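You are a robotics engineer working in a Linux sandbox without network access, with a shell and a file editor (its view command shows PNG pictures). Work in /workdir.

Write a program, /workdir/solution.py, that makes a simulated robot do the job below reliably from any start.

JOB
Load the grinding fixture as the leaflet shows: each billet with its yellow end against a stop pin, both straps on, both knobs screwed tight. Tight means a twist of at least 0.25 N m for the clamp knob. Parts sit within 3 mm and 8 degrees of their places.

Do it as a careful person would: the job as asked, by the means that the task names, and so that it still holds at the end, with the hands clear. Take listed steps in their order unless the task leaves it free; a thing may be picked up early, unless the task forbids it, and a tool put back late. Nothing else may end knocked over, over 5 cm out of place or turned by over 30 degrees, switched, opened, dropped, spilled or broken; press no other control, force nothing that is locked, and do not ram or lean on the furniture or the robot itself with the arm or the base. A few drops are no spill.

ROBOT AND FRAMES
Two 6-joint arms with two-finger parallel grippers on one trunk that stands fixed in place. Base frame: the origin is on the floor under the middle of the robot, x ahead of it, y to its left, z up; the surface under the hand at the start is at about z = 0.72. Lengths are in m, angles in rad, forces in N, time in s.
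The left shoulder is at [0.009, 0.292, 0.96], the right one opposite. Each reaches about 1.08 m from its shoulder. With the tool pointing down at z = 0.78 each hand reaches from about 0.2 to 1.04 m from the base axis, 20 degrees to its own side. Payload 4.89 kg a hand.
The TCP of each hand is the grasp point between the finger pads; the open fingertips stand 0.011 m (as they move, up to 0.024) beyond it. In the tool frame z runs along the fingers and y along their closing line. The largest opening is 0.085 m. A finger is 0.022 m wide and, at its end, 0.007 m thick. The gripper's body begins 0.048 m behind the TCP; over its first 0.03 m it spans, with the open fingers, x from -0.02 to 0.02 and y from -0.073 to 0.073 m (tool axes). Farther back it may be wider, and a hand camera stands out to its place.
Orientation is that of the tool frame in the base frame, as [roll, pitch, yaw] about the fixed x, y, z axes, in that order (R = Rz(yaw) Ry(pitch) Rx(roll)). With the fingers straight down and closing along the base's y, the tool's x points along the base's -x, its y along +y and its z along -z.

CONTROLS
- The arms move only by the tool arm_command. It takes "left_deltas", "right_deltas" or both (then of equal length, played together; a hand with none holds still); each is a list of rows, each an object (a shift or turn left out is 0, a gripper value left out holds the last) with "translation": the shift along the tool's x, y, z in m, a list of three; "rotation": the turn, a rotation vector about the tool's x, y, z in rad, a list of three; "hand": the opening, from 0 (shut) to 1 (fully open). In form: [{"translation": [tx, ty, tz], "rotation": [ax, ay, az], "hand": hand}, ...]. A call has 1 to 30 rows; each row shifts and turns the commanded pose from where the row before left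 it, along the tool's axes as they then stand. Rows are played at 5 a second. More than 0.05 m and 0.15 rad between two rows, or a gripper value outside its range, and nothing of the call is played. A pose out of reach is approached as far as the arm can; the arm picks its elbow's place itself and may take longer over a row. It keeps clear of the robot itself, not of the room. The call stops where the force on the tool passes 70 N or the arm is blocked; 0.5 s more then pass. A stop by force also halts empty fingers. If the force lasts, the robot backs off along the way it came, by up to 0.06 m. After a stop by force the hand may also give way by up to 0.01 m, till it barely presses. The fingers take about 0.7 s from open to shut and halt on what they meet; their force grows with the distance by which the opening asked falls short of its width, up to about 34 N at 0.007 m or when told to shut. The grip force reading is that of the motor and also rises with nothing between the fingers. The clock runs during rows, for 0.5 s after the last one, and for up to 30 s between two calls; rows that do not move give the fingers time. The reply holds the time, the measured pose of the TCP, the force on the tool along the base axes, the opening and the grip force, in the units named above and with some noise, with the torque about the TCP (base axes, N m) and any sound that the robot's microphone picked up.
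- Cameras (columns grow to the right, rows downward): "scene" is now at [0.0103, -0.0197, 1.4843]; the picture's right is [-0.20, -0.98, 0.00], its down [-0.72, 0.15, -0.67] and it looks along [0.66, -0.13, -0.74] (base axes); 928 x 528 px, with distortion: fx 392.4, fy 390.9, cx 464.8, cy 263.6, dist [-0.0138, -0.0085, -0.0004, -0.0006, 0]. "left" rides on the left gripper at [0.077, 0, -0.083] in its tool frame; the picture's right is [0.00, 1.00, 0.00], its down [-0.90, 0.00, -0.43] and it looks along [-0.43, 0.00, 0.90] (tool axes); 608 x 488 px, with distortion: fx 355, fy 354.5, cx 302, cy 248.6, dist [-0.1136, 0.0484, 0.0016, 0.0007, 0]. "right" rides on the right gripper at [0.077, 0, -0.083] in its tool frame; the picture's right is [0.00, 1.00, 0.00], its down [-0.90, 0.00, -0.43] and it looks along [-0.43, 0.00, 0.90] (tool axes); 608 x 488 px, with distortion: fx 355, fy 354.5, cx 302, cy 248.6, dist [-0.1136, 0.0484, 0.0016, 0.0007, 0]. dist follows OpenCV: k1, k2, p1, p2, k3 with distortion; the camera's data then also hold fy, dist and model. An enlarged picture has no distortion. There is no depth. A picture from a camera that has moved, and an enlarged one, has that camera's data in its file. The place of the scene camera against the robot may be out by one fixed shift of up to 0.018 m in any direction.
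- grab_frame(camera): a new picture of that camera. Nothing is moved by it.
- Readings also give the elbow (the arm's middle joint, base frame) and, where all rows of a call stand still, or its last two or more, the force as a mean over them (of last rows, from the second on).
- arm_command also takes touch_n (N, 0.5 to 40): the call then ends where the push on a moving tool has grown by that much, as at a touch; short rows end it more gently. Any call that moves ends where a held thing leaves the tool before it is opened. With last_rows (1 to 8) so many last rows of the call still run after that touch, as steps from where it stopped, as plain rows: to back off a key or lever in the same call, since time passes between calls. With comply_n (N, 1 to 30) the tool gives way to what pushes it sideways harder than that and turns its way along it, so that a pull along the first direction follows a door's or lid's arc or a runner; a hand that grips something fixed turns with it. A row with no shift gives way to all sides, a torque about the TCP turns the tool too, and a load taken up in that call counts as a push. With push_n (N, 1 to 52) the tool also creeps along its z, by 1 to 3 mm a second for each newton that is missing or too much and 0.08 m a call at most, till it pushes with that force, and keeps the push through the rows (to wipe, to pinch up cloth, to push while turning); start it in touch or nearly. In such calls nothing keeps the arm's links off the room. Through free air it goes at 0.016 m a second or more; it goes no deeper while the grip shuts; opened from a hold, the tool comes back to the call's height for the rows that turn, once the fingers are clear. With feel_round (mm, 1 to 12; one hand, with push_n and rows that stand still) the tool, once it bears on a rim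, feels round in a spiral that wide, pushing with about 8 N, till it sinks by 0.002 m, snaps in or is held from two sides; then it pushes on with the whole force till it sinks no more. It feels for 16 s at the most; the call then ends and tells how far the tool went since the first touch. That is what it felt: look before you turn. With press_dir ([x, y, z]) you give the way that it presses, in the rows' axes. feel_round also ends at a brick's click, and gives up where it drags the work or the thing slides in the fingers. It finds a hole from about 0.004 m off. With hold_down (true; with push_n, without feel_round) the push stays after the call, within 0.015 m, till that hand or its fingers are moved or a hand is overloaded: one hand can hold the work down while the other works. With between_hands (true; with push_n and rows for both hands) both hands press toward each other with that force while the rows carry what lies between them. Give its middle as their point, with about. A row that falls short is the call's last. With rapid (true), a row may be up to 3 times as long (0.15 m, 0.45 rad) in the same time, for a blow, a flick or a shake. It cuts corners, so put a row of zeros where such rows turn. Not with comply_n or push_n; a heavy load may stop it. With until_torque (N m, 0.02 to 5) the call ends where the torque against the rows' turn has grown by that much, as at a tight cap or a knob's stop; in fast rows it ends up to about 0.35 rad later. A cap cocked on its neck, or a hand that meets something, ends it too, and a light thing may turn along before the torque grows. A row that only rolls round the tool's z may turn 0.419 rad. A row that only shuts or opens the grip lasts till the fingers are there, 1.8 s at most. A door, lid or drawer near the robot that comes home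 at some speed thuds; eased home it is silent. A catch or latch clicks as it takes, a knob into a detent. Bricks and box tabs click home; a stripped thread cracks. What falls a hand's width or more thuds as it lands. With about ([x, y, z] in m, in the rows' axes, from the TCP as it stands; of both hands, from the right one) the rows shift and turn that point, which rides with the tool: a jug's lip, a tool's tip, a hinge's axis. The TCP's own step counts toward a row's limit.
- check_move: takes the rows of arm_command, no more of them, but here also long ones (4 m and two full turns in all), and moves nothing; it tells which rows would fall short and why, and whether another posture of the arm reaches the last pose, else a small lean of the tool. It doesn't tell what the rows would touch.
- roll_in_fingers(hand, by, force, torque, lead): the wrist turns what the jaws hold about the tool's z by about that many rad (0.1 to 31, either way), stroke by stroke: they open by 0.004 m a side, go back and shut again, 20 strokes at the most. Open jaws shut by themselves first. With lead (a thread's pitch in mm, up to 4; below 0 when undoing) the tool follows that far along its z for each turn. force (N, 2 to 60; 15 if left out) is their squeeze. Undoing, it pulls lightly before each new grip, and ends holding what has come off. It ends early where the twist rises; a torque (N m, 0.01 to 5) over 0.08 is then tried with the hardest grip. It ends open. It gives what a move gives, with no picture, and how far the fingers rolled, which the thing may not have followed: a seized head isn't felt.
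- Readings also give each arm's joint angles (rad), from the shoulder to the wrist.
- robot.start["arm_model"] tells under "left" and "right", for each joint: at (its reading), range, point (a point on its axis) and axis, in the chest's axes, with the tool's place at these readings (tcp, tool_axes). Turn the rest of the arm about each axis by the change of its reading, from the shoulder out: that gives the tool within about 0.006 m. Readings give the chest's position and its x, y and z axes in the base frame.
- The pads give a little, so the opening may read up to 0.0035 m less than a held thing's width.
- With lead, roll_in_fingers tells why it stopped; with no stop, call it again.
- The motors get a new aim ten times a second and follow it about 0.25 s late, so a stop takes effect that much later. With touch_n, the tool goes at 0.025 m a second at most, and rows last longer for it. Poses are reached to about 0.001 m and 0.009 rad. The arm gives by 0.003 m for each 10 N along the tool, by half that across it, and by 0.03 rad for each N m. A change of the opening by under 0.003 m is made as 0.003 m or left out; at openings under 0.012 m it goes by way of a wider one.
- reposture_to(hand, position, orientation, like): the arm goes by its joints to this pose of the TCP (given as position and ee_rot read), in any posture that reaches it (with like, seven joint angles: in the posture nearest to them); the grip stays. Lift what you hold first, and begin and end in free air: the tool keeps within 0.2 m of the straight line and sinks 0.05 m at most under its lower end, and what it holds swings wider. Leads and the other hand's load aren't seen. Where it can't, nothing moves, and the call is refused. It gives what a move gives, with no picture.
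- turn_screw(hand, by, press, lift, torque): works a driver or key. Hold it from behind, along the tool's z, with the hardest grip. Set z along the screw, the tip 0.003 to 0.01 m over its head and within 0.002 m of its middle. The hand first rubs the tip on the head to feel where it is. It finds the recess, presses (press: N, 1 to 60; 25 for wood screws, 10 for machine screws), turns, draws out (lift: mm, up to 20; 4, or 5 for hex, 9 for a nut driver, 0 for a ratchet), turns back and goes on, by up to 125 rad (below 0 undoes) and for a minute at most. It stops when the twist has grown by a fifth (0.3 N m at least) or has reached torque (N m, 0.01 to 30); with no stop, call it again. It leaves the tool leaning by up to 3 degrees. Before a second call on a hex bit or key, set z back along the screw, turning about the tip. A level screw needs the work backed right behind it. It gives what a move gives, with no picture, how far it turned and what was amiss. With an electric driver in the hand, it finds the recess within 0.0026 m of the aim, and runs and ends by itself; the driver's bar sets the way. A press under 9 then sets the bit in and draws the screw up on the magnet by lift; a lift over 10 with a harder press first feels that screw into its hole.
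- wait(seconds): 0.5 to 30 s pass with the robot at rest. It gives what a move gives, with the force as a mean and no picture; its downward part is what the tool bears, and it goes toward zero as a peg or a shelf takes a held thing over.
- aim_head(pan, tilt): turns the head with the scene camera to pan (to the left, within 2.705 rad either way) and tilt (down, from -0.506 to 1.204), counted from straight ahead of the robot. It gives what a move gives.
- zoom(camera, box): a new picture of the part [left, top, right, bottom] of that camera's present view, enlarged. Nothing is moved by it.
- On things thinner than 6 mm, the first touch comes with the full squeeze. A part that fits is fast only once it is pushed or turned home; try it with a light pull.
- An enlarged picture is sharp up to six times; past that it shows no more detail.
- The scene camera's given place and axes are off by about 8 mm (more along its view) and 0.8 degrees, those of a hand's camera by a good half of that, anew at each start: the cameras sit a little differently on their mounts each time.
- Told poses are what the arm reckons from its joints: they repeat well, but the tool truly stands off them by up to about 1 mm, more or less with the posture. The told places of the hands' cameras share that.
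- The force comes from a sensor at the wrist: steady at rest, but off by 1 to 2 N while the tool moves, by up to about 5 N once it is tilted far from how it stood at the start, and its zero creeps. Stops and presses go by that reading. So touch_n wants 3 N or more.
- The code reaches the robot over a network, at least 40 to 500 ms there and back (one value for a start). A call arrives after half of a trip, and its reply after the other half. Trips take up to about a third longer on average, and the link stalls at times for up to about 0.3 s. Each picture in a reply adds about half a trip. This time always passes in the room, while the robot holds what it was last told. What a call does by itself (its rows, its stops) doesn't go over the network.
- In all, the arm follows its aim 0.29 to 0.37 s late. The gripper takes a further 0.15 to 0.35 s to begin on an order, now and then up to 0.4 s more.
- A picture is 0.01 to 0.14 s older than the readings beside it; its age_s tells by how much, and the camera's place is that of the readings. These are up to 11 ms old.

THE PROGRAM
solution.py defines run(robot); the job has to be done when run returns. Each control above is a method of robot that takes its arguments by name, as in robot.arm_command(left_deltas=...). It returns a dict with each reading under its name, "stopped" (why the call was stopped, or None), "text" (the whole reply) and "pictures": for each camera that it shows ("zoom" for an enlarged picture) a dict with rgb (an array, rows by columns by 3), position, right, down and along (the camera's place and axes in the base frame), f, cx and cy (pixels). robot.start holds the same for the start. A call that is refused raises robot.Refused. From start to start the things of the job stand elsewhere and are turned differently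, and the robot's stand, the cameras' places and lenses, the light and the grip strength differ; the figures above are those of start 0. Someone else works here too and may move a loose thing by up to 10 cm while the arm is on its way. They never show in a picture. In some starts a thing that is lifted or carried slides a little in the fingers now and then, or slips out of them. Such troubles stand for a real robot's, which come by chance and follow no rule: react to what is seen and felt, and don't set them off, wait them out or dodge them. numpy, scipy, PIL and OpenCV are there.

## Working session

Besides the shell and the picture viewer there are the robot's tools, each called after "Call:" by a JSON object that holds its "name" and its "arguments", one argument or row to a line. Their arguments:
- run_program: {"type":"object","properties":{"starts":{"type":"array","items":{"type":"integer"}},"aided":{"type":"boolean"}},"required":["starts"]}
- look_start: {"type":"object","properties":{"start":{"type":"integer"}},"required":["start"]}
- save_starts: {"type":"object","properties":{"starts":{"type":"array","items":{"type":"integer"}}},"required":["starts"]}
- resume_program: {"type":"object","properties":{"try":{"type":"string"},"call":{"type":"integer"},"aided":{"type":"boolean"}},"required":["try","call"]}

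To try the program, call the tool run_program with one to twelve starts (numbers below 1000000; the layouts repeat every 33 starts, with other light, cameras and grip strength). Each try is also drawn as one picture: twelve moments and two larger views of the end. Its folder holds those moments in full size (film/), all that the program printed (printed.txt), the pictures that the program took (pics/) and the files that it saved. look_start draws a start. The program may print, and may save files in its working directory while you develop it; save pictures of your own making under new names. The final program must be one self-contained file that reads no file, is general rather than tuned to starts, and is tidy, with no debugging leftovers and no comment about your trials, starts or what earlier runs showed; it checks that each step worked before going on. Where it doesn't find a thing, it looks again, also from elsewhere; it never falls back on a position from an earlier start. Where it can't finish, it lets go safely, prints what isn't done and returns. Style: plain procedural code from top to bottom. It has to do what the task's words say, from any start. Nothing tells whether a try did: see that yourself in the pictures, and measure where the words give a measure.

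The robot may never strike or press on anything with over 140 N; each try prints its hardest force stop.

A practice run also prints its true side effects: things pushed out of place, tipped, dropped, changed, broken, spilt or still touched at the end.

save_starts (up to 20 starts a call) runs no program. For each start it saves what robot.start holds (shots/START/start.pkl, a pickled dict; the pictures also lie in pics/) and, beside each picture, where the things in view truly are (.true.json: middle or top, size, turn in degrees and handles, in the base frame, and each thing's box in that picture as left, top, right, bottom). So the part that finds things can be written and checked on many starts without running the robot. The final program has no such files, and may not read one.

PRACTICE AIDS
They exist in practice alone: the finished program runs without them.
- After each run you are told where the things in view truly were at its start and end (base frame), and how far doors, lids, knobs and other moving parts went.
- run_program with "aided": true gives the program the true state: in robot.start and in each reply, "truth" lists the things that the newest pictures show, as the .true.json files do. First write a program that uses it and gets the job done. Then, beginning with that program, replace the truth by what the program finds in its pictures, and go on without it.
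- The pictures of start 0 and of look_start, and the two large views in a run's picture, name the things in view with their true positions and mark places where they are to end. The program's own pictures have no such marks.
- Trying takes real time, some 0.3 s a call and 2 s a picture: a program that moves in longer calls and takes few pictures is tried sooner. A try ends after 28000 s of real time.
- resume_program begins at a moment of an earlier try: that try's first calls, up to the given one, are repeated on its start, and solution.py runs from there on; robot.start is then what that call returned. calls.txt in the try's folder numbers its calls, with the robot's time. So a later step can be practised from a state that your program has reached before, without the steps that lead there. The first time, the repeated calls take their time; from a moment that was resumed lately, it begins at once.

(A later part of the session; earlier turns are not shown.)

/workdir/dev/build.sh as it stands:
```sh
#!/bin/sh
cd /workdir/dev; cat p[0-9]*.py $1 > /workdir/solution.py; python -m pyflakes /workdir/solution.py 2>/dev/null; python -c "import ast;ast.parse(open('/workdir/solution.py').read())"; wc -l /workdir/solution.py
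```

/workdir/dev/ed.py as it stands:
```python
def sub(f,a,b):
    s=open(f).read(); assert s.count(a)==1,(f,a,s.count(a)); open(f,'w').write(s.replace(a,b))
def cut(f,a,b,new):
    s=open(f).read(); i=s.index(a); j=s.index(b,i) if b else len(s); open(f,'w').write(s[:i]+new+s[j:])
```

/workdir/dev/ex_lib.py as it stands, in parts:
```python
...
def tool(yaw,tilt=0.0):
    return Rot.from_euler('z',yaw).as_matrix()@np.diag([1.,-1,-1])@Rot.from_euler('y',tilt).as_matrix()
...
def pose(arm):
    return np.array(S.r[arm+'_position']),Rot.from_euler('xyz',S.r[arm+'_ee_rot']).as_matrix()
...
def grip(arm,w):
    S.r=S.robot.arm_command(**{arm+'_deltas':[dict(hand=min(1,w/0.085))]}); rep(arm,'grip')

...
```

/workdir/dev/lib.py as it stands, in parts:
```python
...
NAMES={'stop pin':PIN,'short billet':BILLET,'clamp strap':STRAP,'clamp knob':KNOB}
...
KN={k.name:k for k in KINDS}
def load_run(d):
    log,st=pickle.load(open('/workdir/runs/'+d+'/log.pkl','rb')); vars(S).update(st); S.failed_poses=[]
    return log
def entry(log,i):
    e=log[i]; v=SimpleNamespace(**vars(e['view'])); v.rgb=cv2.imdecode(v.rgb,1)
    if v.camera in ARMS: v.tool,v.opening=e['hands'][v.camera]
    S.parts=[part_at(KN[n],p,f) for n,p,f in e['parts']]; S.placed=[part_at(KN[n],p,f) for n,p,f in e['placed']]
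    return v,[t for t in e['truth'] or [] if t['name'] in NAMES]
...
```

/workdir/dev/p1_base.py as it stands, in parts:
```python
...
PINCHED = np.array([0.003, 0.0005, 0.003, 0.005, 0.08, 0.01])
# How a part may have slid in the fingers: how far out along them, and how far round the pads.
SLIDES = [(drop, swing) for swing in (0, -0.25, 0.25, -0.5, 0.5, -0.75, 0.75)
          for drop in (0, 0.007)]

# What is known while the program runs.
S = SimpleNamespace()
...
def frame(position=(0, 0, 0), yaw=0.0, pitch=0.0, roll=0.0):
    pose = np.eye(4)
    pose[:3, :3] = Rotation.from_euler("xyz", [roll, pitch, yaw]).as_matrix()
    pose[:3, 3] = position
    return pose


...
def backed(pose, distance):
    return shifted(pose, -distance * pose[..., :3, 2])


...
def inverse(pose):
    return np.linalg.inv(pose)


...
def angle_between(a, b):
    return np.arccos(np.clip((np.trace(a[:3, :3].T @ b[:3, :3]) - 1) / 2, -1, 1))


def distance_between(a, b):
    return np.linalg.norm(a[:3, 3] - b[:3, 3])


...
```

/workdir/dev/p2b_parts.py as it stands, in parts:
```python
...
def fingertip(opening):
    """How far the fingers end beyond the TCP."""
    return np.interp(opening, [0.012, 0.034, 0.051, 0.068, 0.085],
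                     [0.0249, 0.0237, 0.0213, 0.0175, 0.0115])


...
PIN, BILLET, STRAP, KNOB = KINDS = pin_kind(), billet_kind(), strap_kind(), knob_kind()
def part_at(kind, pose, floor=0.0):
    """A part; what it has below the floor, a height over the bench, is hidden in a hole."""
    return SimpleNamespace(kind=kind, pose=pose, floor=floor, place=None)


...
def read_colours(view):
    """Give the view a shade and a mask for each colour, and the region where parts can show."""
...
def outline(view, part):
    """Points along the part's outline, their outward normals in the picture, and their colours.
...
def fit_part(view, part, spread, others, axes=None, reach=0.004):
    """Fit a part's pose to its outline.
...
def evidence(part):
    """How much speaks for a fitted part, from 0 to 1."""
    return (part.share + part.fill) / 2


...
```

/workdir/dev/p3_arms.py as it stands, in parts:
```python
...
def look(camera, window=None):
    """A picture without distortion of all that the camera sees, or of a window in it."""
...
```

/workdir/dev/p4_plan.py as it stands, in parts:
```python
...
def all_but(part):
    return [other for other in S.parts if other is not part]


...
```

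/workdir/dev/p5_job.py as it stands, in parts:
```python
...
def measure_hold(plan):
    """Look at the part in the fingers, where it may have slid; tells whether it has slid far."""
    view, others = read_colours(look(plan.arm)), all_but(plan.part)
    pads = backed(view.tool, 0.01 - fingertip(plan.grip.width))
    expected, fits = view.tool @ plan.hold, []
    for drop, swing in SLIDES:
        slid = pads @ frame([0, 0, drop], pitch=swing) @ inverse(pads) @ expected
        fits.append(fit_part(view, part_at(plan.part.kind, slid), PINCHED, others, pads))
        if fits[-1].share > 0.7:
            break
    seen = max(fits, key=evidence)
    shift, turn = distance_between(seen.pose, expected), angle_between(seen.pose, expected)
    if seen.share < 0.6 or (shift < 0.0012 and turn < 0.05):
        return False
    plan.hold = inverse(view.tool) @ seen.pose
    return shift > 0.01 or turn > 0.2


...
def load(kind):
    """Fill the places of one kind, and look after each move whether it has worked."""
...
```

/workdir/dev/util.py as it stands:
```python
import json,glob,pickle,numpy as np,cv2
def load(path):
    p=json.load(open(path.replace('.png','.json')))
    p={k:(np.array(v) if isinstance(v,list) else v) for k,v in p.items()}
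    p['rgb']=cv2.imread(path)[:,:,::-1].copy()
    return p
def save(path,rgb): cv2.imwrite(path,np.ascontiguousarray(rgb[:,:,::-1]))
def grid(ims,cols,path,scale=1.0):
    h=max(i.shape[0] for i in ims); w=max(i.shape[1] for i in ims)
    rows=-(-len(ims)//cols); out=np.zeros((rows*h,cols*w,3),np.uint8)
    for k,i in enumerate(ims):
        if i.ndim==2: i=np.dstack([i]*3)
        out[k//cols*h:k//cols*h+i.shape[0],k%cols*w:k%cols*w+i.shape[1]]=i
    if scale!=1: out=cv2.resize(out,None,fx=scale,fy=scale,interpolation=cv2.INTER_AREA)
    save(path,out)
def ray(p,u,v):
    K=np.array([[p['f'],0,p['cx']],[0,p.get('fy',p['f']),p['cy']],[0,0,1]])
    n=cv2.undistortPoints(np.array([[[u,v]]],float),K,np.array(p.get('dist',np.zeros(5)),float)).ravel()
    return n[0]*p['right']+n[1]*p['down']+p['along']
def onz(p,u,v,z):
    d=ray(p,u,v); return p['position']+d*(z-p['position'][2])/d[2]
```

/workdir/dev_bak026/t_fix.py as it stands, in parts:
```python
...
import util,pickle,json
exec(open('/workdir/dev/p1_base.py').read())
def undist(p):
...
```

View /workdir/dev/a.png

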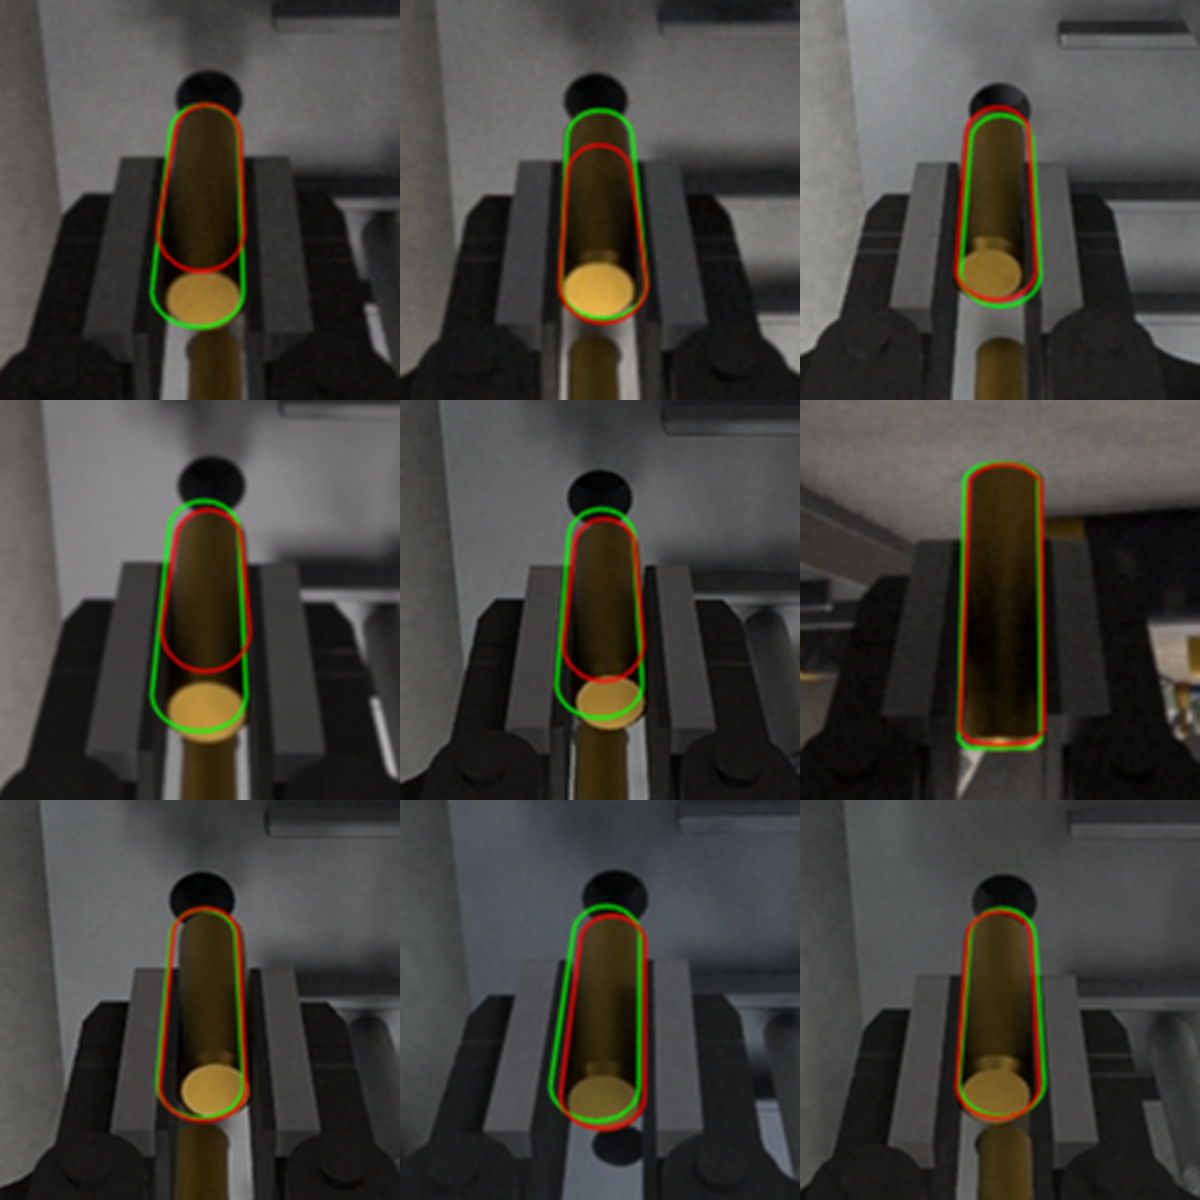

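```bash
cd /workdir/dev && cat > t_slides4.py <<'EOF'
from lib import *
from multiprocessing import Pool
ALL=[(s,d,sw) for sw in (0,-0.25,0.25,-0.5,0.5,-0.75,0.75) for d in (0,0.007,0.014) for s in ((0,-0.008,0.008) if sw==0 else (0,))]+[(s,0.021,0) for s in (0,-0.008,0.008)]
def one(d):
    log=load_run(d); out=[]
    for i,e in enumerate(log):
        if e['ctx']!='measure_hold': continue
        v,T=entry(log,i); name,hold,pose,width=e['extra']; kind=KN[name]; read_colours(v)
        others=[p for p in S.parts if distance_between(p.pose,pose)>1e-6]
        tr=[t for t in T if NAMES[t['name']] is kind]
        if not tr: continue
        ex=v.tool@hold
        t=min(tr,key=lambda t:np.linalg.norm(t['centre']-ex[:3,3]))
        pads=backed(v.tool,0.01-fingertip(width)); fits={}
        for h in ALL:
            side,drop,swing=h
            slid=pads@frame([side,0,drop],pitch=swing)@inverse(pads)@ex
            f=fit_part(v,part_at(kind,slid),PINCHED,others,pads)
            fits[h]=(f.share,f.fill,distance_between(f.pose,ex),angle_between(f.pose,ex),v.tool[:3,:3].T@(f.pose[:3,3]-t['centre']))
            if h==ALL[0] and f.share>0.9 and np.linalg.norm(ex[:3,3]-t['centre'])<0.003: break
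        out.append(dict(d=d,i=i,name=name,e0=v.tool[:3,:3].T@(ex[:3,3]-t['centre']),fits=fits,tilt=t['tilt']))
    return out
if __name__=='__main__':
    ds=[d.split('/')[-1] for d in sorted(glob.glob('/workdir/runs/02[349]_*'))]
    with Pool(2) as p: res=sum(p.map(one,ds),[])
    pickle.dump(res,open('/tmp/holds4.pkl','wb'))
    for r in res:
        f=r['fits'][ALL[0]]
        if np.linalg.norm(r['e0'])>0.004 or f[0]<0.7:
            b=min(r['fits'].items(),key=lambda kv:np.linalg.norm(kv[1][4])); m=max(r['fits'].items(),key=lambda kv:kv[1][0]+kv[1][1])
            print(r['d'],r['i'],r['name'],(r['e0']*1000).round(0),'t',r['tilt'],'first %.2f %.2f e%.1f'%(f[0],f[1],1000*np.linalg.norm(f[4])),'| nearest',b[0],'%.2f %.2f e%.1f'%(b[1][0],b[1][1],1000*np.linalg.norm(b[1][4])),'| top',m[0],'%.2f %.2f e%.1f'%(m[1][0],m[1][1],1000*np.linalg.norm(m[1][4])))
EOF
time OMP_NUM_THREADS=1 python t_slides4.py
```

```text
023_start17 44 billet [  4.   5. -23.] t 4 first 0.21 0.35 e22.4 | nearest (-0.008, 0.021, 0) 0.57 0.88 e4.6 | top (-0.008, 0.021, 0) 0.57 0.88 e4.6
023_start19 53 billet [ 5. -0. -5.] t 0 first 0.69 0.77 e6.2 | nearest (0, 0.007, -0.25) 0.21 0.25 e1.3 | top (-0.008, 0.007, 0) 1.00 1.00 e3.0
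023_start41 73 knob [ 4.  0. -2.] t 0 first 0.91 1.00 e2.4 | nearest (0, 0, -0.25) 0.88 1.00 e1.5 | top (0, 0, 0) 0.91 1.00 e2.4
023_start41 74 knob [ 4. -0. -4.] t 0 first 0.87 0.99 e3.3 | nearest (0, 0.007, -0.25) 0.88 0.99 e1.0 | top (0, 0, -0.25) 0.92 1.00 e2.1
023_start41 75 knob [ 4. -0. -4.] t 0 first 0.93 1.00 e2.6 | nearest (-0.008, 0, 0) 0.40 0.89 e1.2 | top (-0.008, 0.007, 0) 0.96 1.00 e1.7
023_start5 52 billet [-4.  1.  2.] t 0 first 0.93 0.99 e2.8 | nearest (0, 0, 0.75) 0.81 0.75 e2.2 | top (0, 0, 0) 0.93 0.99 e2.8
024_start33 18 stop pin [-14.   1. -11.] t 10 first 0.07 0.64 e17.1 | nearest (0.008, 0.007, 0) 0.64 0.79 e3.8 | top (0, 0.021, 0) 0.98 1.00 e12.7
024_start33 19 stop pin [-25.  -0.  -2.] t 57 first 0.09 0.65 e25.0 | nearest (0, 0.007, 0.75) 0.69 0.82 e13.8 | top (0.008, 0.021, 0) 0.63 0.98 e25.0
024_start33 20 stop pin [-14.   1.  -1.] t 11 first 0.82 0.94 e10.7 | nearest (0.008, 0.007, 0) 0.91 1.00 e6.3 | top (0.008, 0.007, 0) 0.91 1.00 e6.3
024_start33 60 billet [ -2.   1. -14.] t 1 first 0.65 0.96 e7.6 | nearest (0.008, 0.014, 0) 0.97 0.94 e1.5 | top (0, 0.014, 0) 0.99 0.93 e1.6
024_start33 65 billet [ -4.   1. -14.] t 0 first 0.41 0.94 e7.0 | nearest (0, 0.014, -0.25) 0.86 0.92 e1.7 | top (0, 0.007, -0.25) 0.97 0.95 e1.8
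024_start34 22 stop pin [-0. -0.  0.] t 0 first 0.69 0.95 e0.3 | nearest (0, 0, 0) 0.69 0.95 e0.3 | top (-0.008, 0.007, 0) 0.88 0.99 e9.8
024_start35 55 billet [ 5.  1. -7.] t 1 first 0.53 0.53 e8.2 | nearest (-0.008, 0.007, 0) 0.97 0.97 e2.0 | top (-0.008, 0.007, 0) 0.97 0.97 e2.0
024_start36 26 stop pin [1. 0. 1.] t 0 first 0.49 0.90 e1.2 | nearest (0, 0, 0) 0.49 0.90 e1.2 | top (-0.008, 0, 0) 0.94 1.00 e7.0
024_start39 22 stop pin [ 1. -0. -0.] t 0 first 0.63 0.90 e0.9 | nearest (0, 0, 0) 0.63 0.90 e0.9 | top (-0.008, 0.007, 0) 0.94 0.98 e8.3
024_start39 23 stop pin [0. 0. 8.] t 11 first 0.77 0.99 e8.9 | nearest (0.008, 0, 0) 0.78 0.99 e6.1 | top (-0.008, 0.014, 0) 0.82 0.99 e21.7
024_start39 27 stop pin [2. 0. 1.] t 0 first 0.58 0.87 e0.9 | nearest (0, 0, 0) 0.58 0.87 e0.9 | top (0, 0.014, -0.25) 0.88 0.98 e13.1
024_start39 28 stop pin [0. 0. 9.] t 13 first 0.80 0.99 e9.0 | nearest (0, 0, 0.25) 0.71 0.98 e6.7 | top (0, 0.007, 0) 0.82 0.99 e14.2
024_start39 37 stop pin [ 0. -0. -1.] t 1 first 0.54 0.95 e1.7 | nearest (0, 0, -0.25) 0.83 0.98 e0.7 | top (0, 0.014, -0.25) 1.00 1.00 e11.7
024_start39 45 stop pin [-1. -1.  0.] t 1 first 0.66 0.96 e1.6 | nearest (0, 0, 0.25) 0.49 0.85 e1.1 | top (0, 0.007, -0.5) 0.98 1.00 e7.1
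024_start44 27 stop pin [1. 1. 1.] t 1 first 0.60 0.88 e1.6 | nearest (0, 0, 0) 0.60 0.88 e1.6 | top (0, 0.014, 0) 0.87 0.95 e15.5
024_start44 35 stop pin [1. 0. 0.] t 180 first 0.45 0.51 e0.4 | nearest (0, 0, 0) 0.45 0.51 e0.4 | top (0, 0.014, 0.25) 0.62 0.98 e10.9
024_start44 39 stop pin [-0.  1.  0.] t 179 first 0.55 0.71 e0.9 | nearest (0, 0, 0) 0.55 0.71 e0.9 | top (0, 0.014, 0) 0.79 0.88 e15.5
024_start44 69 strap [-1.  0. -0.] t 0 first 0.68 0.96 e2.9 | nearest (0, 0, -0.5) 0.52 0.58 e2.1 | top (0, 0, 0) 0.68 0.96 e2.9
024_start44 79 knob [ 0.  0. -4.] t 1 first 0.96 1.00 e1.0 | nearest (0, 0, -0.25) 0.96 1.00 e0.3 | top (0, 0, 0) 0.96 1.00 e1.0
024_start46 22 stop pin [ -1.   0. -12.] t 4 first 0.51 0.71 e10.9 | nearest (0, 0.007, 0.25) 0.91 0.96 e1.2 | top (-0.008, 0.021, 0) 1.00 1.00 e12.7
024_start46 31 stop pin [  0.  -0. -12.] t 2 first 0.56 0.53 e11.2 | nearest (0, 0.014, 0) 0.88 0.88 e0.5 | top (-0.008, 0.021, 0) 0.93 0.92 e8.1
024_start50 75 knob [ 0. -1. -6.] t 0 first 0.93 1.00 e3.4 | nearest (0, 0.014, 0.25) 0.90 1.00 e0.8 | top (0, 0.007, 0) 0.94 1.00 e1.7
029_start2033 41 billet [  2.  -0. -15.] t 0 first 0.68 0.97 e8.6 | nearest (0, 0.014, 0.25) 0.65 0.81 e0.8 | top (-0.008, 0.021, 0) 1.00 0.93 e2.0
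029_start47 18 stop pin [-1. -0. -0.] t 0 first 0.63 0.86 e1.0 | nearest (0, 0, 0) 0.63 0.86 e1.0 | top (-0.008, 0.007, 0) 0.87 0.95 e9.6
029_start47 22 stop pin [-1. -0.  0.] t 0 first 0.67 0.86 e1.1 | nearest (0, 0, 0) 0.67 0.86 e1.1 | top (-0.008, 0.007, 0) 0.78 0.89 e10.3
029_start47 26 stop pin [-1.  0.  0.] t 1 first 0.65 0.86 e1.0 | nearest (0, 0, 0) 0.65 0.86 e1.0 | top (-0.008, 0.007, 0) 0.80 0.91 e9.9
029_start52 18 stop pin [-1. -0. -0.] t 0 first 0.68 0.87 e0.8 | nearest (0, 0, 0) 0.68 0.87 e0.8 | top (-0.008, 0.007, 0) 1.00 0.97 e9.8
029_start52 52 billet [  6.  -1. -11.] t 4 first 0.48 0.73 e11.0 | nearest (-0.008, 0.007, 0) 0.95 1.00 e0.8 | top (-0.008, 0.007, 0) 0.95 1.00 e0.8
029_start54 22 stop pin [-1.  0.  1.] t 0 first 0.68 0.97 e1.2 | nearest (0, 0, 0) 0.68 0.97 e1.2 | top (-0.008, 0.007, 0) 0.93 0.99 e10.2
029_start62 48 billet [-1. -0. -1.] t 0 first 0.64 0.97 e0.8 | nearest (0, 0, -0.5) 0.26 0.84 e0.5 | top (0, 0, 0) 0.64 0.97 e0.8
029_start62 52 billet [ -9.   0. -14.] t 0 first 0.22 0.02 e16.9 | nearest (0.008, 0.014, 0) 0.38 0.81 e0.8 | top (0, 0, 0.5) 0.46 0.93 e11.1
029_start62 53 billet [-10.   1. -13.] t 1 first 0.25 0.02 e16.5 | nearest (0.008, 0.014, 0) 0.69 0.91 e1.9 | top (0.008, 0.014, 0) 0.69 0.91 e1.9
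029_start62 54 billet [-10.   1. -13.] t 1 first 0.24 0.02 e17.4 | nearest (0.008, 0.014, 0) 0.61 0.90 e2.0 | top (0.008, 0.014, 0) 0.61 0.90 e2.0
029_start62 55 billet [-10.   1. -14.] t 0 first 0.29 0.03 e17.7 | nearest (0.008, 0.014, 0) 0.97 0.94 e2.5 | top (0.008, 0.021, 0) 1.00 0.95 e2.9
029_start62 59 billet [-1.  0. -0.] t 0 first 0.44 0.86 e1.4 | nearest (0, 0, 0) 0.44 0.86 e1.4 | top (-0.008, 0, 0) 0.72 0.83 e4.5
029_start62 63 billet [-0.  0.  0.] t 0 first 0.58 0.88 e1.3 | nearest (0, 0, 0) 0.58 0.88 e1.3 | top (-0.008, 0, 0) 0.77 0.83 e3.8
029_start62 73 strap [-1.  0.  1.] t 0 first 0.69 0.97 e1.0 | nearest (0, 0, 0) 0.69 0.97 e1.0 | top (0, 0, 0) 0.69 0.97 e1.0
029_start65 22 stop pin [ 2. -0.  1.] t 0 first 0.44 0.83 e1.6 | nearest (0, 0, 0.25) 0.36 0.62 e0.9 | top (-0.008, 0.021, 0) 0.80 0.98 e24.3
029_start65 23 stop pin [-1.  1. 10.] t 14 first 0.81 0.99 e9.4 | nearest (0.008, 0, 0) 0.77 0.99 e7.9 | top (0, 0.007, 0) 0.83 0.99 e15.2
029_start65 27 stop pin [1. 1. 1.] t 1 first 0.55 0.93 e1.6 | nearest (0, 0, 0.25) 0.50 0.85 e1.4 | top (0, 0.014, -0.25) 0.83 0.99 e13.6
029_start98 22 stop pin [ 2. -0.  0.] t 1 first 0.66 0.91 e2.0 | nearest (0, 0, -0.25) 0.46 0.96 e1.2 | top (0.008, 0.014, 0) 0.84 0.99 e13.2
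real	3m28.054s
user	6m27.808s
sys	0m1.879s
```

```bash
cd /workdir/dev && cat > t_slides5.py <<'EOF'
import pickle,numpy as np
res=pickle.load(open('/tmp/holds4.pkl','rb'))
OLD=[(0,drop,swing) for swing in (0,-0.25,0.25,-0.5,0.5,-0.75,0.75) for drop in (0,0.007)]
def fin(r,f):
    if f[0]<0.6 or (f[2]<0.0012 and f[3]<0.05): return r['e0']
    return f[4]
def old(r):
    fs=[]
    for h in OLD:
        if h in r['fits']: fs.append(r['fits'][h])
        if fs[-1][0]>0.7: break
    return fin(r,max(fs,key=lambda f:f[0]+f[1]))
def new(r,pin=0.8,oth=0.7,k=8,least=0.6,keep=lambda h:True):
    f=r['fits'][(0,0,0)]
    if not (f[0]>oth or (r['name']=='stop pin' and f[1]>pin)):
        f=max([f for h,f in r['fits'].items() if keep(h)],key=lambda f:(f[0]+f[1])/2-k*f[2])
    if (f[0]+f[1])/2<least or (f[2]<0.0012 and f[3]<0.05): return r['e0']
    return f[4]
def stat(n,fn):
    e=np.array([np.linalg.norm(fn(r)) for r in res])*1000
    print(n,'mean %.2f'%e.mean(),'>3',(e>3).sum(),'>5',(e>5).sum(),'>8',(e>8).sum(), {k:int(sum(x>5 for x,r in zip(e,res) if r['name']==k)) for k in ('stop pin','billet','strap','knob')}); return e
stat('none',lambda r:r['e0']); eo=stat('old',old)
for oth in (0.7,0.8):
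  for k in (0,4,8,12):
    for least in (0.6,0.7):
        stat(str((oth,k,least)),lambda r:new(r,0.8,oth,k,least))
en=stat('pick',lambda r:new(r,0.8,0.7,8,0.7))
for r,a,b in zip(res,eo,en):
    if max(a,b)>4: print(r['d'],r['i'],r['name'],(r['e0']*1000).round(0),'old %.1f new %.1f'%(a,b))
EOF
python t_slides5.py
```

```text
none mean 1.74 >3 38 >5 22 >8 18 {'stop pin': 8, 'billet': 11, 'strap': 0, 'knob': 3}
old mean 1.83 >3 44 >5 26 >8 19 {'stop pin': 17, 'billet': 9, 'strap': 0, 'knob': 0}
(0.7, 0, 0.6) mean 1.58 >3 23 >5 11 >8 11 {'stop pin': 10, 'billet': 1, 'strap': 0, 'knob': 0}
(0.7, 0, 0.7) mean 1.59 >3 23 >5 11 >8 11 {'stop pin': 10, 'billet': 1, 'strap': 0, 'knob': 0}
(0.7, 4, 0.6) mean 1.56 >3 23 >5 10 >8 10 {'stop pin': 9, 'billet': 1, 'strap': 0, 'knob': 0}
(0.7, 4, 0.7) mean 1.57 >3 23 >5 10 >8 10 {'stop pin': 9, 'billet': 1, 'strap': 0, 'knob': 0}
(0.7, 8, 0.6) mean 1.58 >3 25 >5 12 >8 11 {'stop pin': 9, 'billet': 3, 'strap': 0, 'knob': 0}
(0.7, 8, 0.7) mean 1.61 >3 25 >5 12 >8 11 {'stop pin': 9, 'billet': 3, 'strap': 0, 'knob': 0}
(0.7, 12, 0.6) mean 1.60 >3 26 >5 13 >8 12 {'stop pin': 9, 'billet': 4, 'strap': 0, 'knob': 0}
(0.7, 12, 0.7) mean 1.62 >3 26 >5 13 >8 12 {'stop pin': 9, 'billet': 4, 'strap': 0, 'knob': 0}
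(0.8, 0, 0.6) mean 1.63 >3 26 >5 14 >8 13 {'stop pin': 10, 'billet': 4, 'strap': 0, 'knob': 0}
(0.8, 0, 0.7) mean 1.64 >3 26 >5 14 >8 13 {'stop pin': 10, 'billet': 4, 'strap': 0, 'knob': 0}
(0.8, 4, 0.6) mean 1.60 >3 26 >5 13 >8 12 {'stop pin': 9, 'billet': 4, 'strap': 0, 'knob': 0}
(0.8, 4, 0.7) mean 1.61 >3 26 >5 13 >8 12 {'stop pin': 9, 'billet': 4, 'strap': 0, 'knob': 0}
(0.8, 8, 0.6) mean 1.62 >3 28 >5 14 >8 13 {'stop pin': 9, 'billet': 5, 'strap': 0, 'knob': 0}
(0.8, 8, 0.7) mean 1.64 >3 28 >5 14 >8 13 {'stop pin': 9, 'billet': 5, 'strap': 0, 'knob': 0}
(0.8, 12, 0.6) mean 1.64 >3 29 >5 15 >8 14 {'stop pin': 9, 'billet': 6, 'strap': 0, 'knob': 0}
(0.8, 12, 0.7) mean 1.66 >3 29 >5 15 >8 14 {'stop pin': 9, 'billet': 6, 'strap': 0, 'knob': 0}
pick mean 1.61 >3 25 >5 12 >8 11 {'stop pin': 9, 'billet': 3, 'strap': 0, 'knob': 0}
023_start17 44 billet [  4.   5. -23.] old 23.4 new 23.4
023_start19 53 billet [ 5. -0. -5.] old 9.7 new 3.0
024_start33 18 stop pin [-14.   1. -11.] old 17.8 new 12.7
024_start33 19 stop pin [-25.  -0.  -2.] old 13.8 new 13.8
024_start33 20 stop pin [-14.   1.  -1.] old 10.7 new 10.7
024_start35 55 billet [ 5.  1. -7.] old 10.6 new 2.0
024_start36 26 stop pin [1. 0. 1.] old 6.1 new 1.5
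024_start39 22 stop pin [ 1. -0. -0.] old 7.7 new 1.2
024_start39 23 stop pin [0. 0. 8.] old 8.2 new 8.2
024_start39 27 stop pin [2. 0. 1.] old 8.6 new 0.9
024_start39 28 stop pin [0. 0. 9.] old 8.5 new 8.5
024_start39 37 stop pin [ 0. -0. -1.] old 6.0 new 1.2
024_start39 45 stop pin [-1. -1.  0.] old 8.2 new 1.4
024_start44 27 stop pin [1. 1. 1.] old 10.4 new 1.6
024_start44 35 stop pin [1. 0. 0.] old 1.3 new 10.9
024_start44 39 stop pin [-0.  1.  0.] old 0.6 new 15.5
024_start46 31 stop pin [  0.  -0. -12.] old 4.3 new 7.9
024_start46 35 stop pin [ 1. -1.  0.] old 4.9 new 1.6
029_start47 18 stop pin [-1. -0. -0.] old 4.8 new 1.2
029_start47 26 stop pin [-1.  0.  0.] old 8.2 new 1.0
029_start52 18 stop pin [-1. -0. -0.] old 5.1 new 0.7
029_start52 52 billet [  6.  -1. -11.] old 6.0 new 0.8
029_start54 22 stop pin [-1.  0.  1.] old 5.5 new 1.1
029_start62 52 billet [ -9.   0. -14.] old 16.9 new 16.9
029_start62 53 billet [-10.   1. -13.] old 16.3 new 1.9
029_start62 54 billet [-10.   1. -13.] old 16.8 new 11.0
029_start62 55 billet [-10.   1. -14.] old 11.9 new 2.9
029_start62 59 billet [-1.  0. -0.] old 8.9 new 4.5
029_start62 63 billet [-0.  0.  0.] old 4.4 new 3.8
029_start65 22 stop pin [ 2. -0.  1.] old 9.8 new 2.5
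029_start65 23 stop pin [-1.  1. 10.] old 9.7 new 9.7
029_start65 27 stop pin [1. 1. 1.] old 5.0 new 1.7
```

```bash
cd /workdir/dev && rm -rf ../dev_bak029 && mkdir ../dev_bak029 && cp p*.py x_debug.py ../dev_bak029/ && python - <<'EOF'
from ed import *
sub('p1_base.py','''# How a part may have slid in the fingers: how far out along them, and how far round the pads.
SLIDES = [(drop, swing) for swing in (0, -0.25, 0.25, -0.5, 0.5, -0.75, 0.75)
          for drop in (0, 0.007)]
''','''# How a part may have slid in the fingers: across them, out along them, and round the pads.
SLIDES = [(across, out, 0) for across in (0, -0.008, 0.008) for out in (0, 0.007, 0.014, 0.021)]
SLIDES += [(0, out, swing) for swing in (-0.25, 0.25, -0.5, 0.5, -0.75, 0.75)
           for out in (0, 0.007, 0.014)]
''')
sub('p5_job.py','''    """Look at the part in the fingers, where it may have slid; tells whether it has slid far."""
    view, others = read_colours(look(plan.arm)), all_but(plan.part)
    pads = backed(view.tool, 0.01 - fingertip(plan.grip.width))
    expected, fits = view.tool @ plan.hold, []
    for drop, swing in SLIDES:
        slid = pads @ frame([0, 0, drop], pitch=swing) @ inverse(pads) @ expected
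        fits.append(fit_part(view, part_at(plan.part.kind, slid), PINCHED, others, pads))
        if fits[-1].share > 0.7:
            break
    seen = max(fits, key=evidence)
    shift, turn = distance_between(seen.pose, expected), angle_between(seen.pose, expected)
    if seen.share < 0.6 or (shift < 0.0012 and turn < 0.05):
''','''    """Look at the part in the fingers, where it may have slid; tells whether it has slid far.

    A pin's flanks lie in the fingers' shade, so its colour may vouch for it without an outline.
    """
    kind, view, others = plan.part.kind, read_colours(look(plan.arm)), all_but(plan.part)
    pads = backed(view.tool, 0.01 - fingertip(plan.grip.width))
    expected, fits = view.tool @ plan.hold, []
    for across, out, swing in SLIDES:
        slid = pads @ frame([across, 0, out], pitch=swing) @ inverse(pads) @ expected
        fits.append(fit_part(view, part_at(kind, slid), PINCHED, others, pads))
        if fits[0].share > 0.7 or (kind is PIN and fits[0].fill > 0.75):
            break
    seen = max(fits, key=lambda fit: evidence(fit) - 4 * distance_between(fit.pose, expected))
    shift, turn = distance_between(seen.pose, expected), angle_between(seen.pose, expected)
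    if evidence(seen) < 0.6 or (shift < 0.0012 and turn < 0.05):
''')
EOF
./build.sh x_debug.py; awk 'length>100' p*.py
```

```text
1548 /workdir/solution.py
```

Call:
{"name": "run_program", "arguments": {
  "starts": [39,44,65,47,62,33,46,17],
  "aided": true
}}

```text
start 39: the program ran to its end; ended at 1012 s after 278 calls; force stops 0; side effects: none; picture: runs/030_start39/film.png
truly, at the start (base frame, m): stop pin middle [0.817, -0.181, 0.726], turned 11.0 degrees; short billet middle [0.95, 0.323, 0.736], turned -128.0 degrees; stop pin middle [0.674, -0.242, 0.741], turned 99.0 degrees; short billet middle [0.812, 0.146, 0.736], turned -134.0 degrees; stop pin middle [0.673, -0.279, 0.745], turned -135.0 degrees; short billet middle [1.047, 0.252, 0.736], turned 73.0 degrees; stop pin middle [0.724, -0.347, 0.741], turned -59.0 degrees; short billet middle [1.041, 0.129, 0.736], turned -127.0 degrees; clamp strap middle [0.627, -0.026, 0.73], turned -125.0 degrees; clamp strap middle [0.596, -0.197, 0.73], turned -162.0 degrees; clamp knob middle [0.565, 0.011, 0.733], turned -41.0 degrees; clamp knob middle [0.468, -0.169, 0.733], turned -56.0 degrees
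truly, at the end (base frame, m): stop pin middle [0.902, 0.029, 0.747], turned 71.0 degrees; short billet middle [0.78, -0.035, 0.756], turned -135.0 degrees; stop pin middle [0.764, -0.11, 0.747], turned 97.0 degrees; short billet middle [0.734, -0.082, 0.756], turned -135.0 degrees; stop pin middle [0.857, -0.017, 0.747], turned -84.0 degrees; short billet middle [0.874, 0.058, 0.756], turned -135.0 degrees; short billet middle [0.828, 0.012, 0.756], turned -135.0 degrees; clamp strap middle [0.855, 0.031, 0.777], turned -135.0 degrees; clamp strap middle [0.761, -0.063, 0.777], turned -135.0 degrees; clamp knob middle [0.761, -0.062, 0.8], turned -84.0 degrees; clamp knob middle [0.854, 0.031, 0.8], turned -67.0 degrees
The fixture is loaded and both knobs are tight.
end sim 1011 real 1255 calls 278

start 44: the program ran to its end; ended at 882 s after 259 calls; force stops 0; side effects: none; picture: runs/030_start44/film.png
truly, at the start (base frame, m): stop pin middle [0.735, -0.075, 0.745], turned -135.0 degrees; short billet middle [1.008, 0.423, 0.736], turned -113.0 degrees; stop pin middle [0.704, -0.106, 0.745], turned -135.0 degrees; short billet middle [0.758, 0.316, 0.736], turned 156.0 degrees; stop pin middle [0.673, -0.138, 0.745], turned -135.0 degrees; short billet middle [1.087, 0.293, 0.736], turned 23.0 degrees; stop pin middle [0.641, -0.169, 0.745], turned -135.0 degrees; short billet middle [0.945, 0.32, 0.736], turned -157.0 degrees; clamp strap middle [0.629, 0.055, 0.73], turned -99.0 degrees; clamp strap middle [0.653, -0.038, 0.73], turned -148.0 degrees; clamp knob middle [0.658, 0.199, 0.733], turned 11.0 degrees; clamp knob middle [0.581, 0.13, 0.733], turned -147.0 degrees
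truly, at the end (base frame, m): short billet middle [0.735, 0.061, 0.756], turned -135.0 degrees; stop pin middle [0.809, 0.076, 0.747], turned -118.0 degrees; short billet middle [0.828, 0.154, 0.756], turned -135.0 degrees; stop pin middle [0.764, 0.031, 0.747], turned -109.0 degrees; short billet middle [0.78, 0.106, 0.756], turned -134.0 degrees; stop pin middle [0.857, 0.124, 0.747], turned -58.0 degrees; short billet middle [0.874, 0.199, 0.756], turned -135.0 degrees; clamp strap middle [0.854, 0.173, 0.777], turned 46.0 degrees; clamp strap middle [0.76, 0.08, 0.777], turned -135.0 degrees; clamp knob middle [0.761, 0.079, 0.8], turned -47.0 degrees; clamp knob middle [0.854, 0.173, 0.8], turned 176.0 degrees
The fixture is loaded and both knobs are tight.
end sim 880 real 1104 calls 259

start 65: the program ran to its end; ended at 994 s after 283 calls; force stops 0; side effects: none; picture: runs/030_start65/film.png
truly, at the start (base frame, m): stop pin middle [0.77, -0.182, 0.745], turned -135.0 degrees; short billet middle [0.856, 0.295, 0.736], turned -140.0 degrees; stop pin middle [0.739, -0.213, 0.745], turned -135.0 degrees; short billet middle [0.905, 0.189, 0.736], turned -113.0 degrees; stop pin middle [0.708, -0.244, 0.745], turned -135.0 degrees; short billet middle [1.038, 0.317, 0.736], turned 71.0 degrees; stop pin middle [0.634, -0.224, 0.741], turned -132.0 degrees; short billet middle [1.035, 0.029, 0.736], turned -112.0 degrees; clamp strap middle [0.631, -0.09, 0.73], turned -146.0 degrees; clamp strap middle [0.677, -0.143, 0.73], turned -133.0 degrees; clamp knob middle [0.627, 0.014, 0.733], turned -26.0 degrees; clamp knob middle [0.56, -0.224, 0.733], turned 111.0 degrees
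truly, at the end (base frame, m): short billet middle [0.77, -0.046, 0.756], turned -135.0 degrees; stop pin middle [0.892, 0.019, 0.747], turned -100.0 degrees; short billet middle [0.864, 0.048, 0.756], turned -135.0 degrees; short billet middle [0.815, -0.001, 0.756], turned -135.0 degrees; stop pin middle [0.799, -0.075, 0.747], turned -84.0 degrees; short billet middle [0.908, 0.092, 0.756], turned -135.0 degrees; clamp strap middle [0.796, -0.026, 0.777], turned -135.0 degrees; clamp strap middle [0.889, 0.067, 0.777], turned -135.0 degrees; clamp knob middle [0.89, 0.066, 0.8], turned -51.0 degrees; clamp knob middle [0.796, -0.027, 0.8], turned 69.0 degrees
Trying again: the strap isn't in the fingers
The fixture is loaded and both knobs are tight.
end sim 993 real 1194 calls 283

start 47: the program ran to its end; ended at 978 s after 247 calls; force stops 0; side effects: none; picture: runs/030_start47/film.png
truly, at the start (base frame, m): stop pin middle [0.699, -0.181, 0.745], turned -135.0 degrees; short billet middle [0.907, 0.286, 0.736], turned -135.0 degrees; stop pin middle [0.659, -0.184, 0.741], turned -158.0 degrees; short billet middle [0.728, 0.18, 0.736], turned 88.0 degrees; stop pin middle [0.637, -0.244, 0.745], turned -135.0 degrees; short billet middle [0.859, 0.194, 0.736], turned 25.0 degrees; stop pin middle [0.606, -0.275, 0.745], turned -135.0 degrees; short billet middle [0.971, 0.139, 0.736], turned -106.0 degrees; clamp strap middle [0.548, -0.037, 0.73], turned 3.0 degrees; clamp strap middle [0.594, -0.117, 0.73], turned -159.0 degrees; clamp knob middle [0.666, 0.094, 0.733], turned -176.0 degrees; clamp knob middle [0.469, -0.191, 0.733], turned -173.0 degrees
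truly, at the end (base frame, m): short billet middle [0.7, -0.046, 0.756], turned -135.0 degrees; stop pin middle [0.728, -0.075, 0.747], turned -133.0 degrees; short billet middle [0.792, 0.047, 0.756], turned -135.0 degrees; short billet middle [0.744, -0.001, 0.756], turned -135.0 degrees; stop pin middle [0.821, 0.018, 0.747], turned -85.0 degrees; short billet middle [0.838, 0.093, 0.756], turned -135.0 degrees; clamp strap middle [0.819, 0.067, 0.777], turned 45.0 degrees; clamp strap middle [0.726, -0.026, 0.777], turned -135.0 degrees; clamp knob middle [0.725, -0.027, 0.8], turned 127.0 degrees; clamp knob middle [0.819, 0.067, 0.8], turned -161.0 degrees
The fixture is loaded and both knobs are tight.
end sim 976 real 1137 calls 247

start 62: the program ran to its end; ended at 1011 s after 278 calls; force stops 0; side effects: none; picture: runs/030_start62/film.png
truly, at the start (base frame, m): stop pin middle [0.873, -0.084, 0.745], turned -90.0 degrees; short billet middle [0.654, 0.418, 0.736], turned -84.0 degrees; stop pin middle [0.873, -0.128, 0.745], turned -90.0 degrees; short billet middle [0.684, 0.342, 0.736], turned -133.0 degrees; stop pin middle [0.873, -0.172, 0.745], turned -90.0 degrees; short billet middle [0.763, 0.433, 0.736], turned 105.0 degrees; stop pin middle [0.873, -0.216, 0.745], turned -90.0 degrees; short billet middle [0.789, 0.34, 0.736], turned -119.0 degrees; clamp strap middle [0.674, -0.084, 0.73], turned -86.0 degrees; clamp strap middle [0.762, -0.065, 0.73], turned 172.0 degrees; clamp knob middle [0.629, 0.007, 0.733], turned 106.0 degrees; clamp knob middle [0.692, -0.266, 0.733], turned -6.0 degrees
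truly, at the end (base frame, m): stop pin middle [0.818, 0.012, 0.747], turned -13.0 degrees; short billet middle [0.777, 0.076, 0.756], turned -90.0 degrees; stop pin middle [0.818, 0.076, 0.747], turned -39.0 degrees; short billet middle [0.777, 0.209, 0.756], turned -90.0 degrees; stop pin middle [0.818, 0.208, 0.747], turned -74.0 degrees; short billet middle [0.776, 0.143, 0.756], turned -90.0 degrees; stop pin middle [0.818, 0.143, 0.747], turned 1.0 degrees; short billet middle [0.777, 0.012, 0.756], turned -90.0 degrees; clamp strap middle [0.782, 0.043, 0.777], turned -90.0 degrees; clamp strap middle [0.782, 0.175, 0.777], turned 90.0 degrees; clamp knob middle [0.782, 0.044, 0.8], turned 84.0 degrees; clamp knob middle [0.782, 0.176, 0.8], turned -12.0 degrees; finger nut middle [0.658, 0.655, 0.727], turned -90.0 degrees
Trying again: the right hand didn't get where it should (stopped in row 24 (right hand): the held thing left the tool; the commanded pose is now the measured one)
The fixture is loaded and both knobs are tight.
end sim 1010 real 1274 calls 278

start 33: the program ran to its end; ended at 975 s after 281 calls; force stops 0; side effects: none; picture: runs/030_start33/film.png
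truly, at the start (base frame, m): stop pin middle [0.699, -0.323, 0.745], turned -135.0 degrees; short billet middle [0.885, 0.214, 0.736], turned -30.0 degrees; stop pin middle [0.668, -0.354, 0.745], turned -135.0 degrees; short billet middle [0.901, 0.1, 0.736], turned -121.0 degrees; stop pin middle [0.637, -0.385, 0.745], turned -135.0 degrees; short billet middle [1.06, 0.082, 0.736], turned 26.0 degrees; stop pin middle [0.573, -0.428, 0.741], turned -132.0 degrees; short billet middle [0.986, 0.047, 0.736], turned -164.0 degrees; clamp strap middle [0.561, -0.247, 0.73], turned -124.0 degrees; clamp strap middle [0.579, -0.313, 0.73], turned -129.0 degrees; clamp knob middle [0.631, -0.079, 0.733], turned -87.0 degrees; clamp knob middle [0.517, -0.192, 0.733], turned 156.0 degrees
truly, at the end (base frame, m): stop pin middle [0.822, -0.123, 0.747], turned -88.0 degrees; short billet middle [0.793, -0.094, 0.756], turned -135.0 degrees; stop pin middle [0.728, -0.217, 0.747], turned -86.0 degrees; short billet middle [0.7, -0.187, 0.756], turned -135.0 degrees; stop pin middle [0.774, -0.171, 0.747], turned -79.0 degrees; short billet middle [0.838, -0.049, 0.756], turned -136.0 degrees; short billet middle [0.745, -0.142, 0.756], turned -135.0 degrees; clamp strap middle [0.726, -0.168, 0.777], turned -135.0 degrees; clamp strap middle [0.819, -0.075, 0.777], turned -135.0 degrees; clamp knob middle [0.819, -0.075, 0.8], turned -125.0 degrees; clamp knob middle [0.725, -0.168, 0.8], turned 134.0 degrees
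Trying again: the knob isn't in the fingers
The fixture is loaded and both knobs are tight.
end sim 974 real 1184 calls 281

start 46: the program ran to its end; ended at 1010 s after 305 calls; force stops 0; side effects: none; picture: runs/030_start46/film.png
truly, at the start (base frame, m): stop pin middle [0.601, -0.076, 0.741], turned 5.0 degrees; short billet middle [0.821, 0.425, 0.736], turned -108.0 degrees; stop pin middle [0.566, -0.127, 0.741], turned 36.0 degrees; short billet middle [0.701, 0.236, 0.736], turned -113.0 degrees; stop pin middle [0.566, -0.173, 0.745], turned -135.0 degrees; short billet middle [1.006, 0.26, 0.736], turned 45.0 degrees; stop pin middle [0.573, -0.275, 0.741], turned -29.0 degrees; short billet middle [0.821, 0.278, 0.736], turned 152.0 degrees; clamp strap middle [0.447, -0.053, 0.73], turned -150.0 degrees; clamp strap middle [0.5, -0.106, 0.73], turned -164.0 degrees; clamp knob middle [0.544, 0.032, 0.733], turned -54.0 degrees; clamp knob middle [0.485, 0.07, 0.733], turned -166.0 degrees; leaflet middle [0.849, -0.115, 0.853], turned -125.0 degrees
truly, at the end (base frame, m): stop pin middle [0.657, -0.004, 0.747], turned 36.0 degrees; short billet middle [0.722, 0.118, 0.756], turned -135.0 degrees; stop pin middle [0.796, 0.135, 0.747], turned 111.0 degrees; short billet middle [0.629, 0.025, 0.756], turned -136.0 degrees; stop pin middle [0.703, 0.041, 0.747], turned -109.0 degrees; short billet middle [0.674, 0.071, 0.756], turned -135.0 degrees; stop pin middle [0.751, 0.089, 0.747], turned 19.0 degrees; short billet middle [0.767, 0.164, 0.756], turned -135.0 degrees; clamp strap middle [0.655, 0.044, 0.777], turned -135.0 degrees; clamp strap middle [0.749, 0.137, 0.777], turned -135.0 degrees; clamp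 knob middle [0.748, 0.137, 0.8], turned -82.0 degrees; clamp knob middle [0.655, 0.044, 0.8], turned 144.0 degrees
Trying again: the billet has slid in the fingers
Trying again: the billet has slid in the fingers
Trying again: the fingers met something on the way to a billet
The fixture is loaded and both knobs are tight.
end sim 1009 real 1263 calls 305

start 17: the program ran to its end; ended at 1158 s after 310 calls; force stops 0; side effects: none; picture: runs/030_start17/film.png
truly, at the start (base frame, m): stop pin middle [0.699, -0.182, 0.745], turned -135.0 degrees; short billet middle [0.947, 0.32, 0.736], turned -101.0 degrees; stop pin middle [0.668, -0.213, 0.745], turned -135.0 degrees; short billet middle [0.836, 0.234, 0.736], turned 18.0 degrees; stop pin middle [0.637, -0.244, 0.745], turned -135.0 degrees; short billet middle [1.056, 0.183, 0.736], turned 68.0 degrees; stop pin middle [0.555, -0.315, 0.741], turned 87.0 degrees; short billet middle [1.001, 0.09, 0.736], turned -157.0 degrees; clamp strap middle [0.548, -0.056, 0.73], turned 68.0 degrees; clamp strap middle [0.557, -0.185, 0.73], turned -135.0 degrees; clamp knob middle [0.563, 0.074, 0.733], turned 137.0 degrees; clamp knob middle [0.447, -0.083, 0.733], turned 120.0 degrees
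truly, at the end (base frame, m): stop pin middle [0.867, 0.063, 0.747], turned 148.0 degrees; short billet middle [0.838, 0.093, 0.756], turned -135.0 degrees; stop pin middle [0.728, -0.075, 0.747], turned -87.0 degrees; short billet middle [0.793, 0.048, 0.756], turned -135.0 degrees; stop pin middle [0.774, -0.03, 0.747], turned -86.0 degrees; short billet middle [0.744, -0.001, 0.756], turned -135.0 degrees; stop pin middle [0.822, 0.019, 0.747], turned 122.0 degrees; short billet middle [0.699, -0.046, 0.756], turned -135.0 degrees; clamp strap middle [0.819, 0.067, 0.777], turned -135.0 degrees; clamp strap middle [0.726, -0.027, 0.777], turned -135.0 degrees; clamp knob middle [0.725, -0.027, 0.8], turned 69.0 degrees; clamp knob middle [0.819, 0.066, 0.8], turned 105.0 degrees
Trying again: the left hand didn't get where it should (stopped in row 14 (left hand): the held thing left the tool; the commanded pose is now the measured one)
Trying again: the left hand didn't get where it should (stopped in row 16 (left hand): the held thing left the tool; the commanded pose is now the measured one)
Trying again: the right hand didn't get where it should (stopped in row 8 (right hand): the held thing left the tool; the commanded pose is now the measured one)
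The fixture is loaded and both knobs are tight.
end sim 1156 real 1400 calls 310
```

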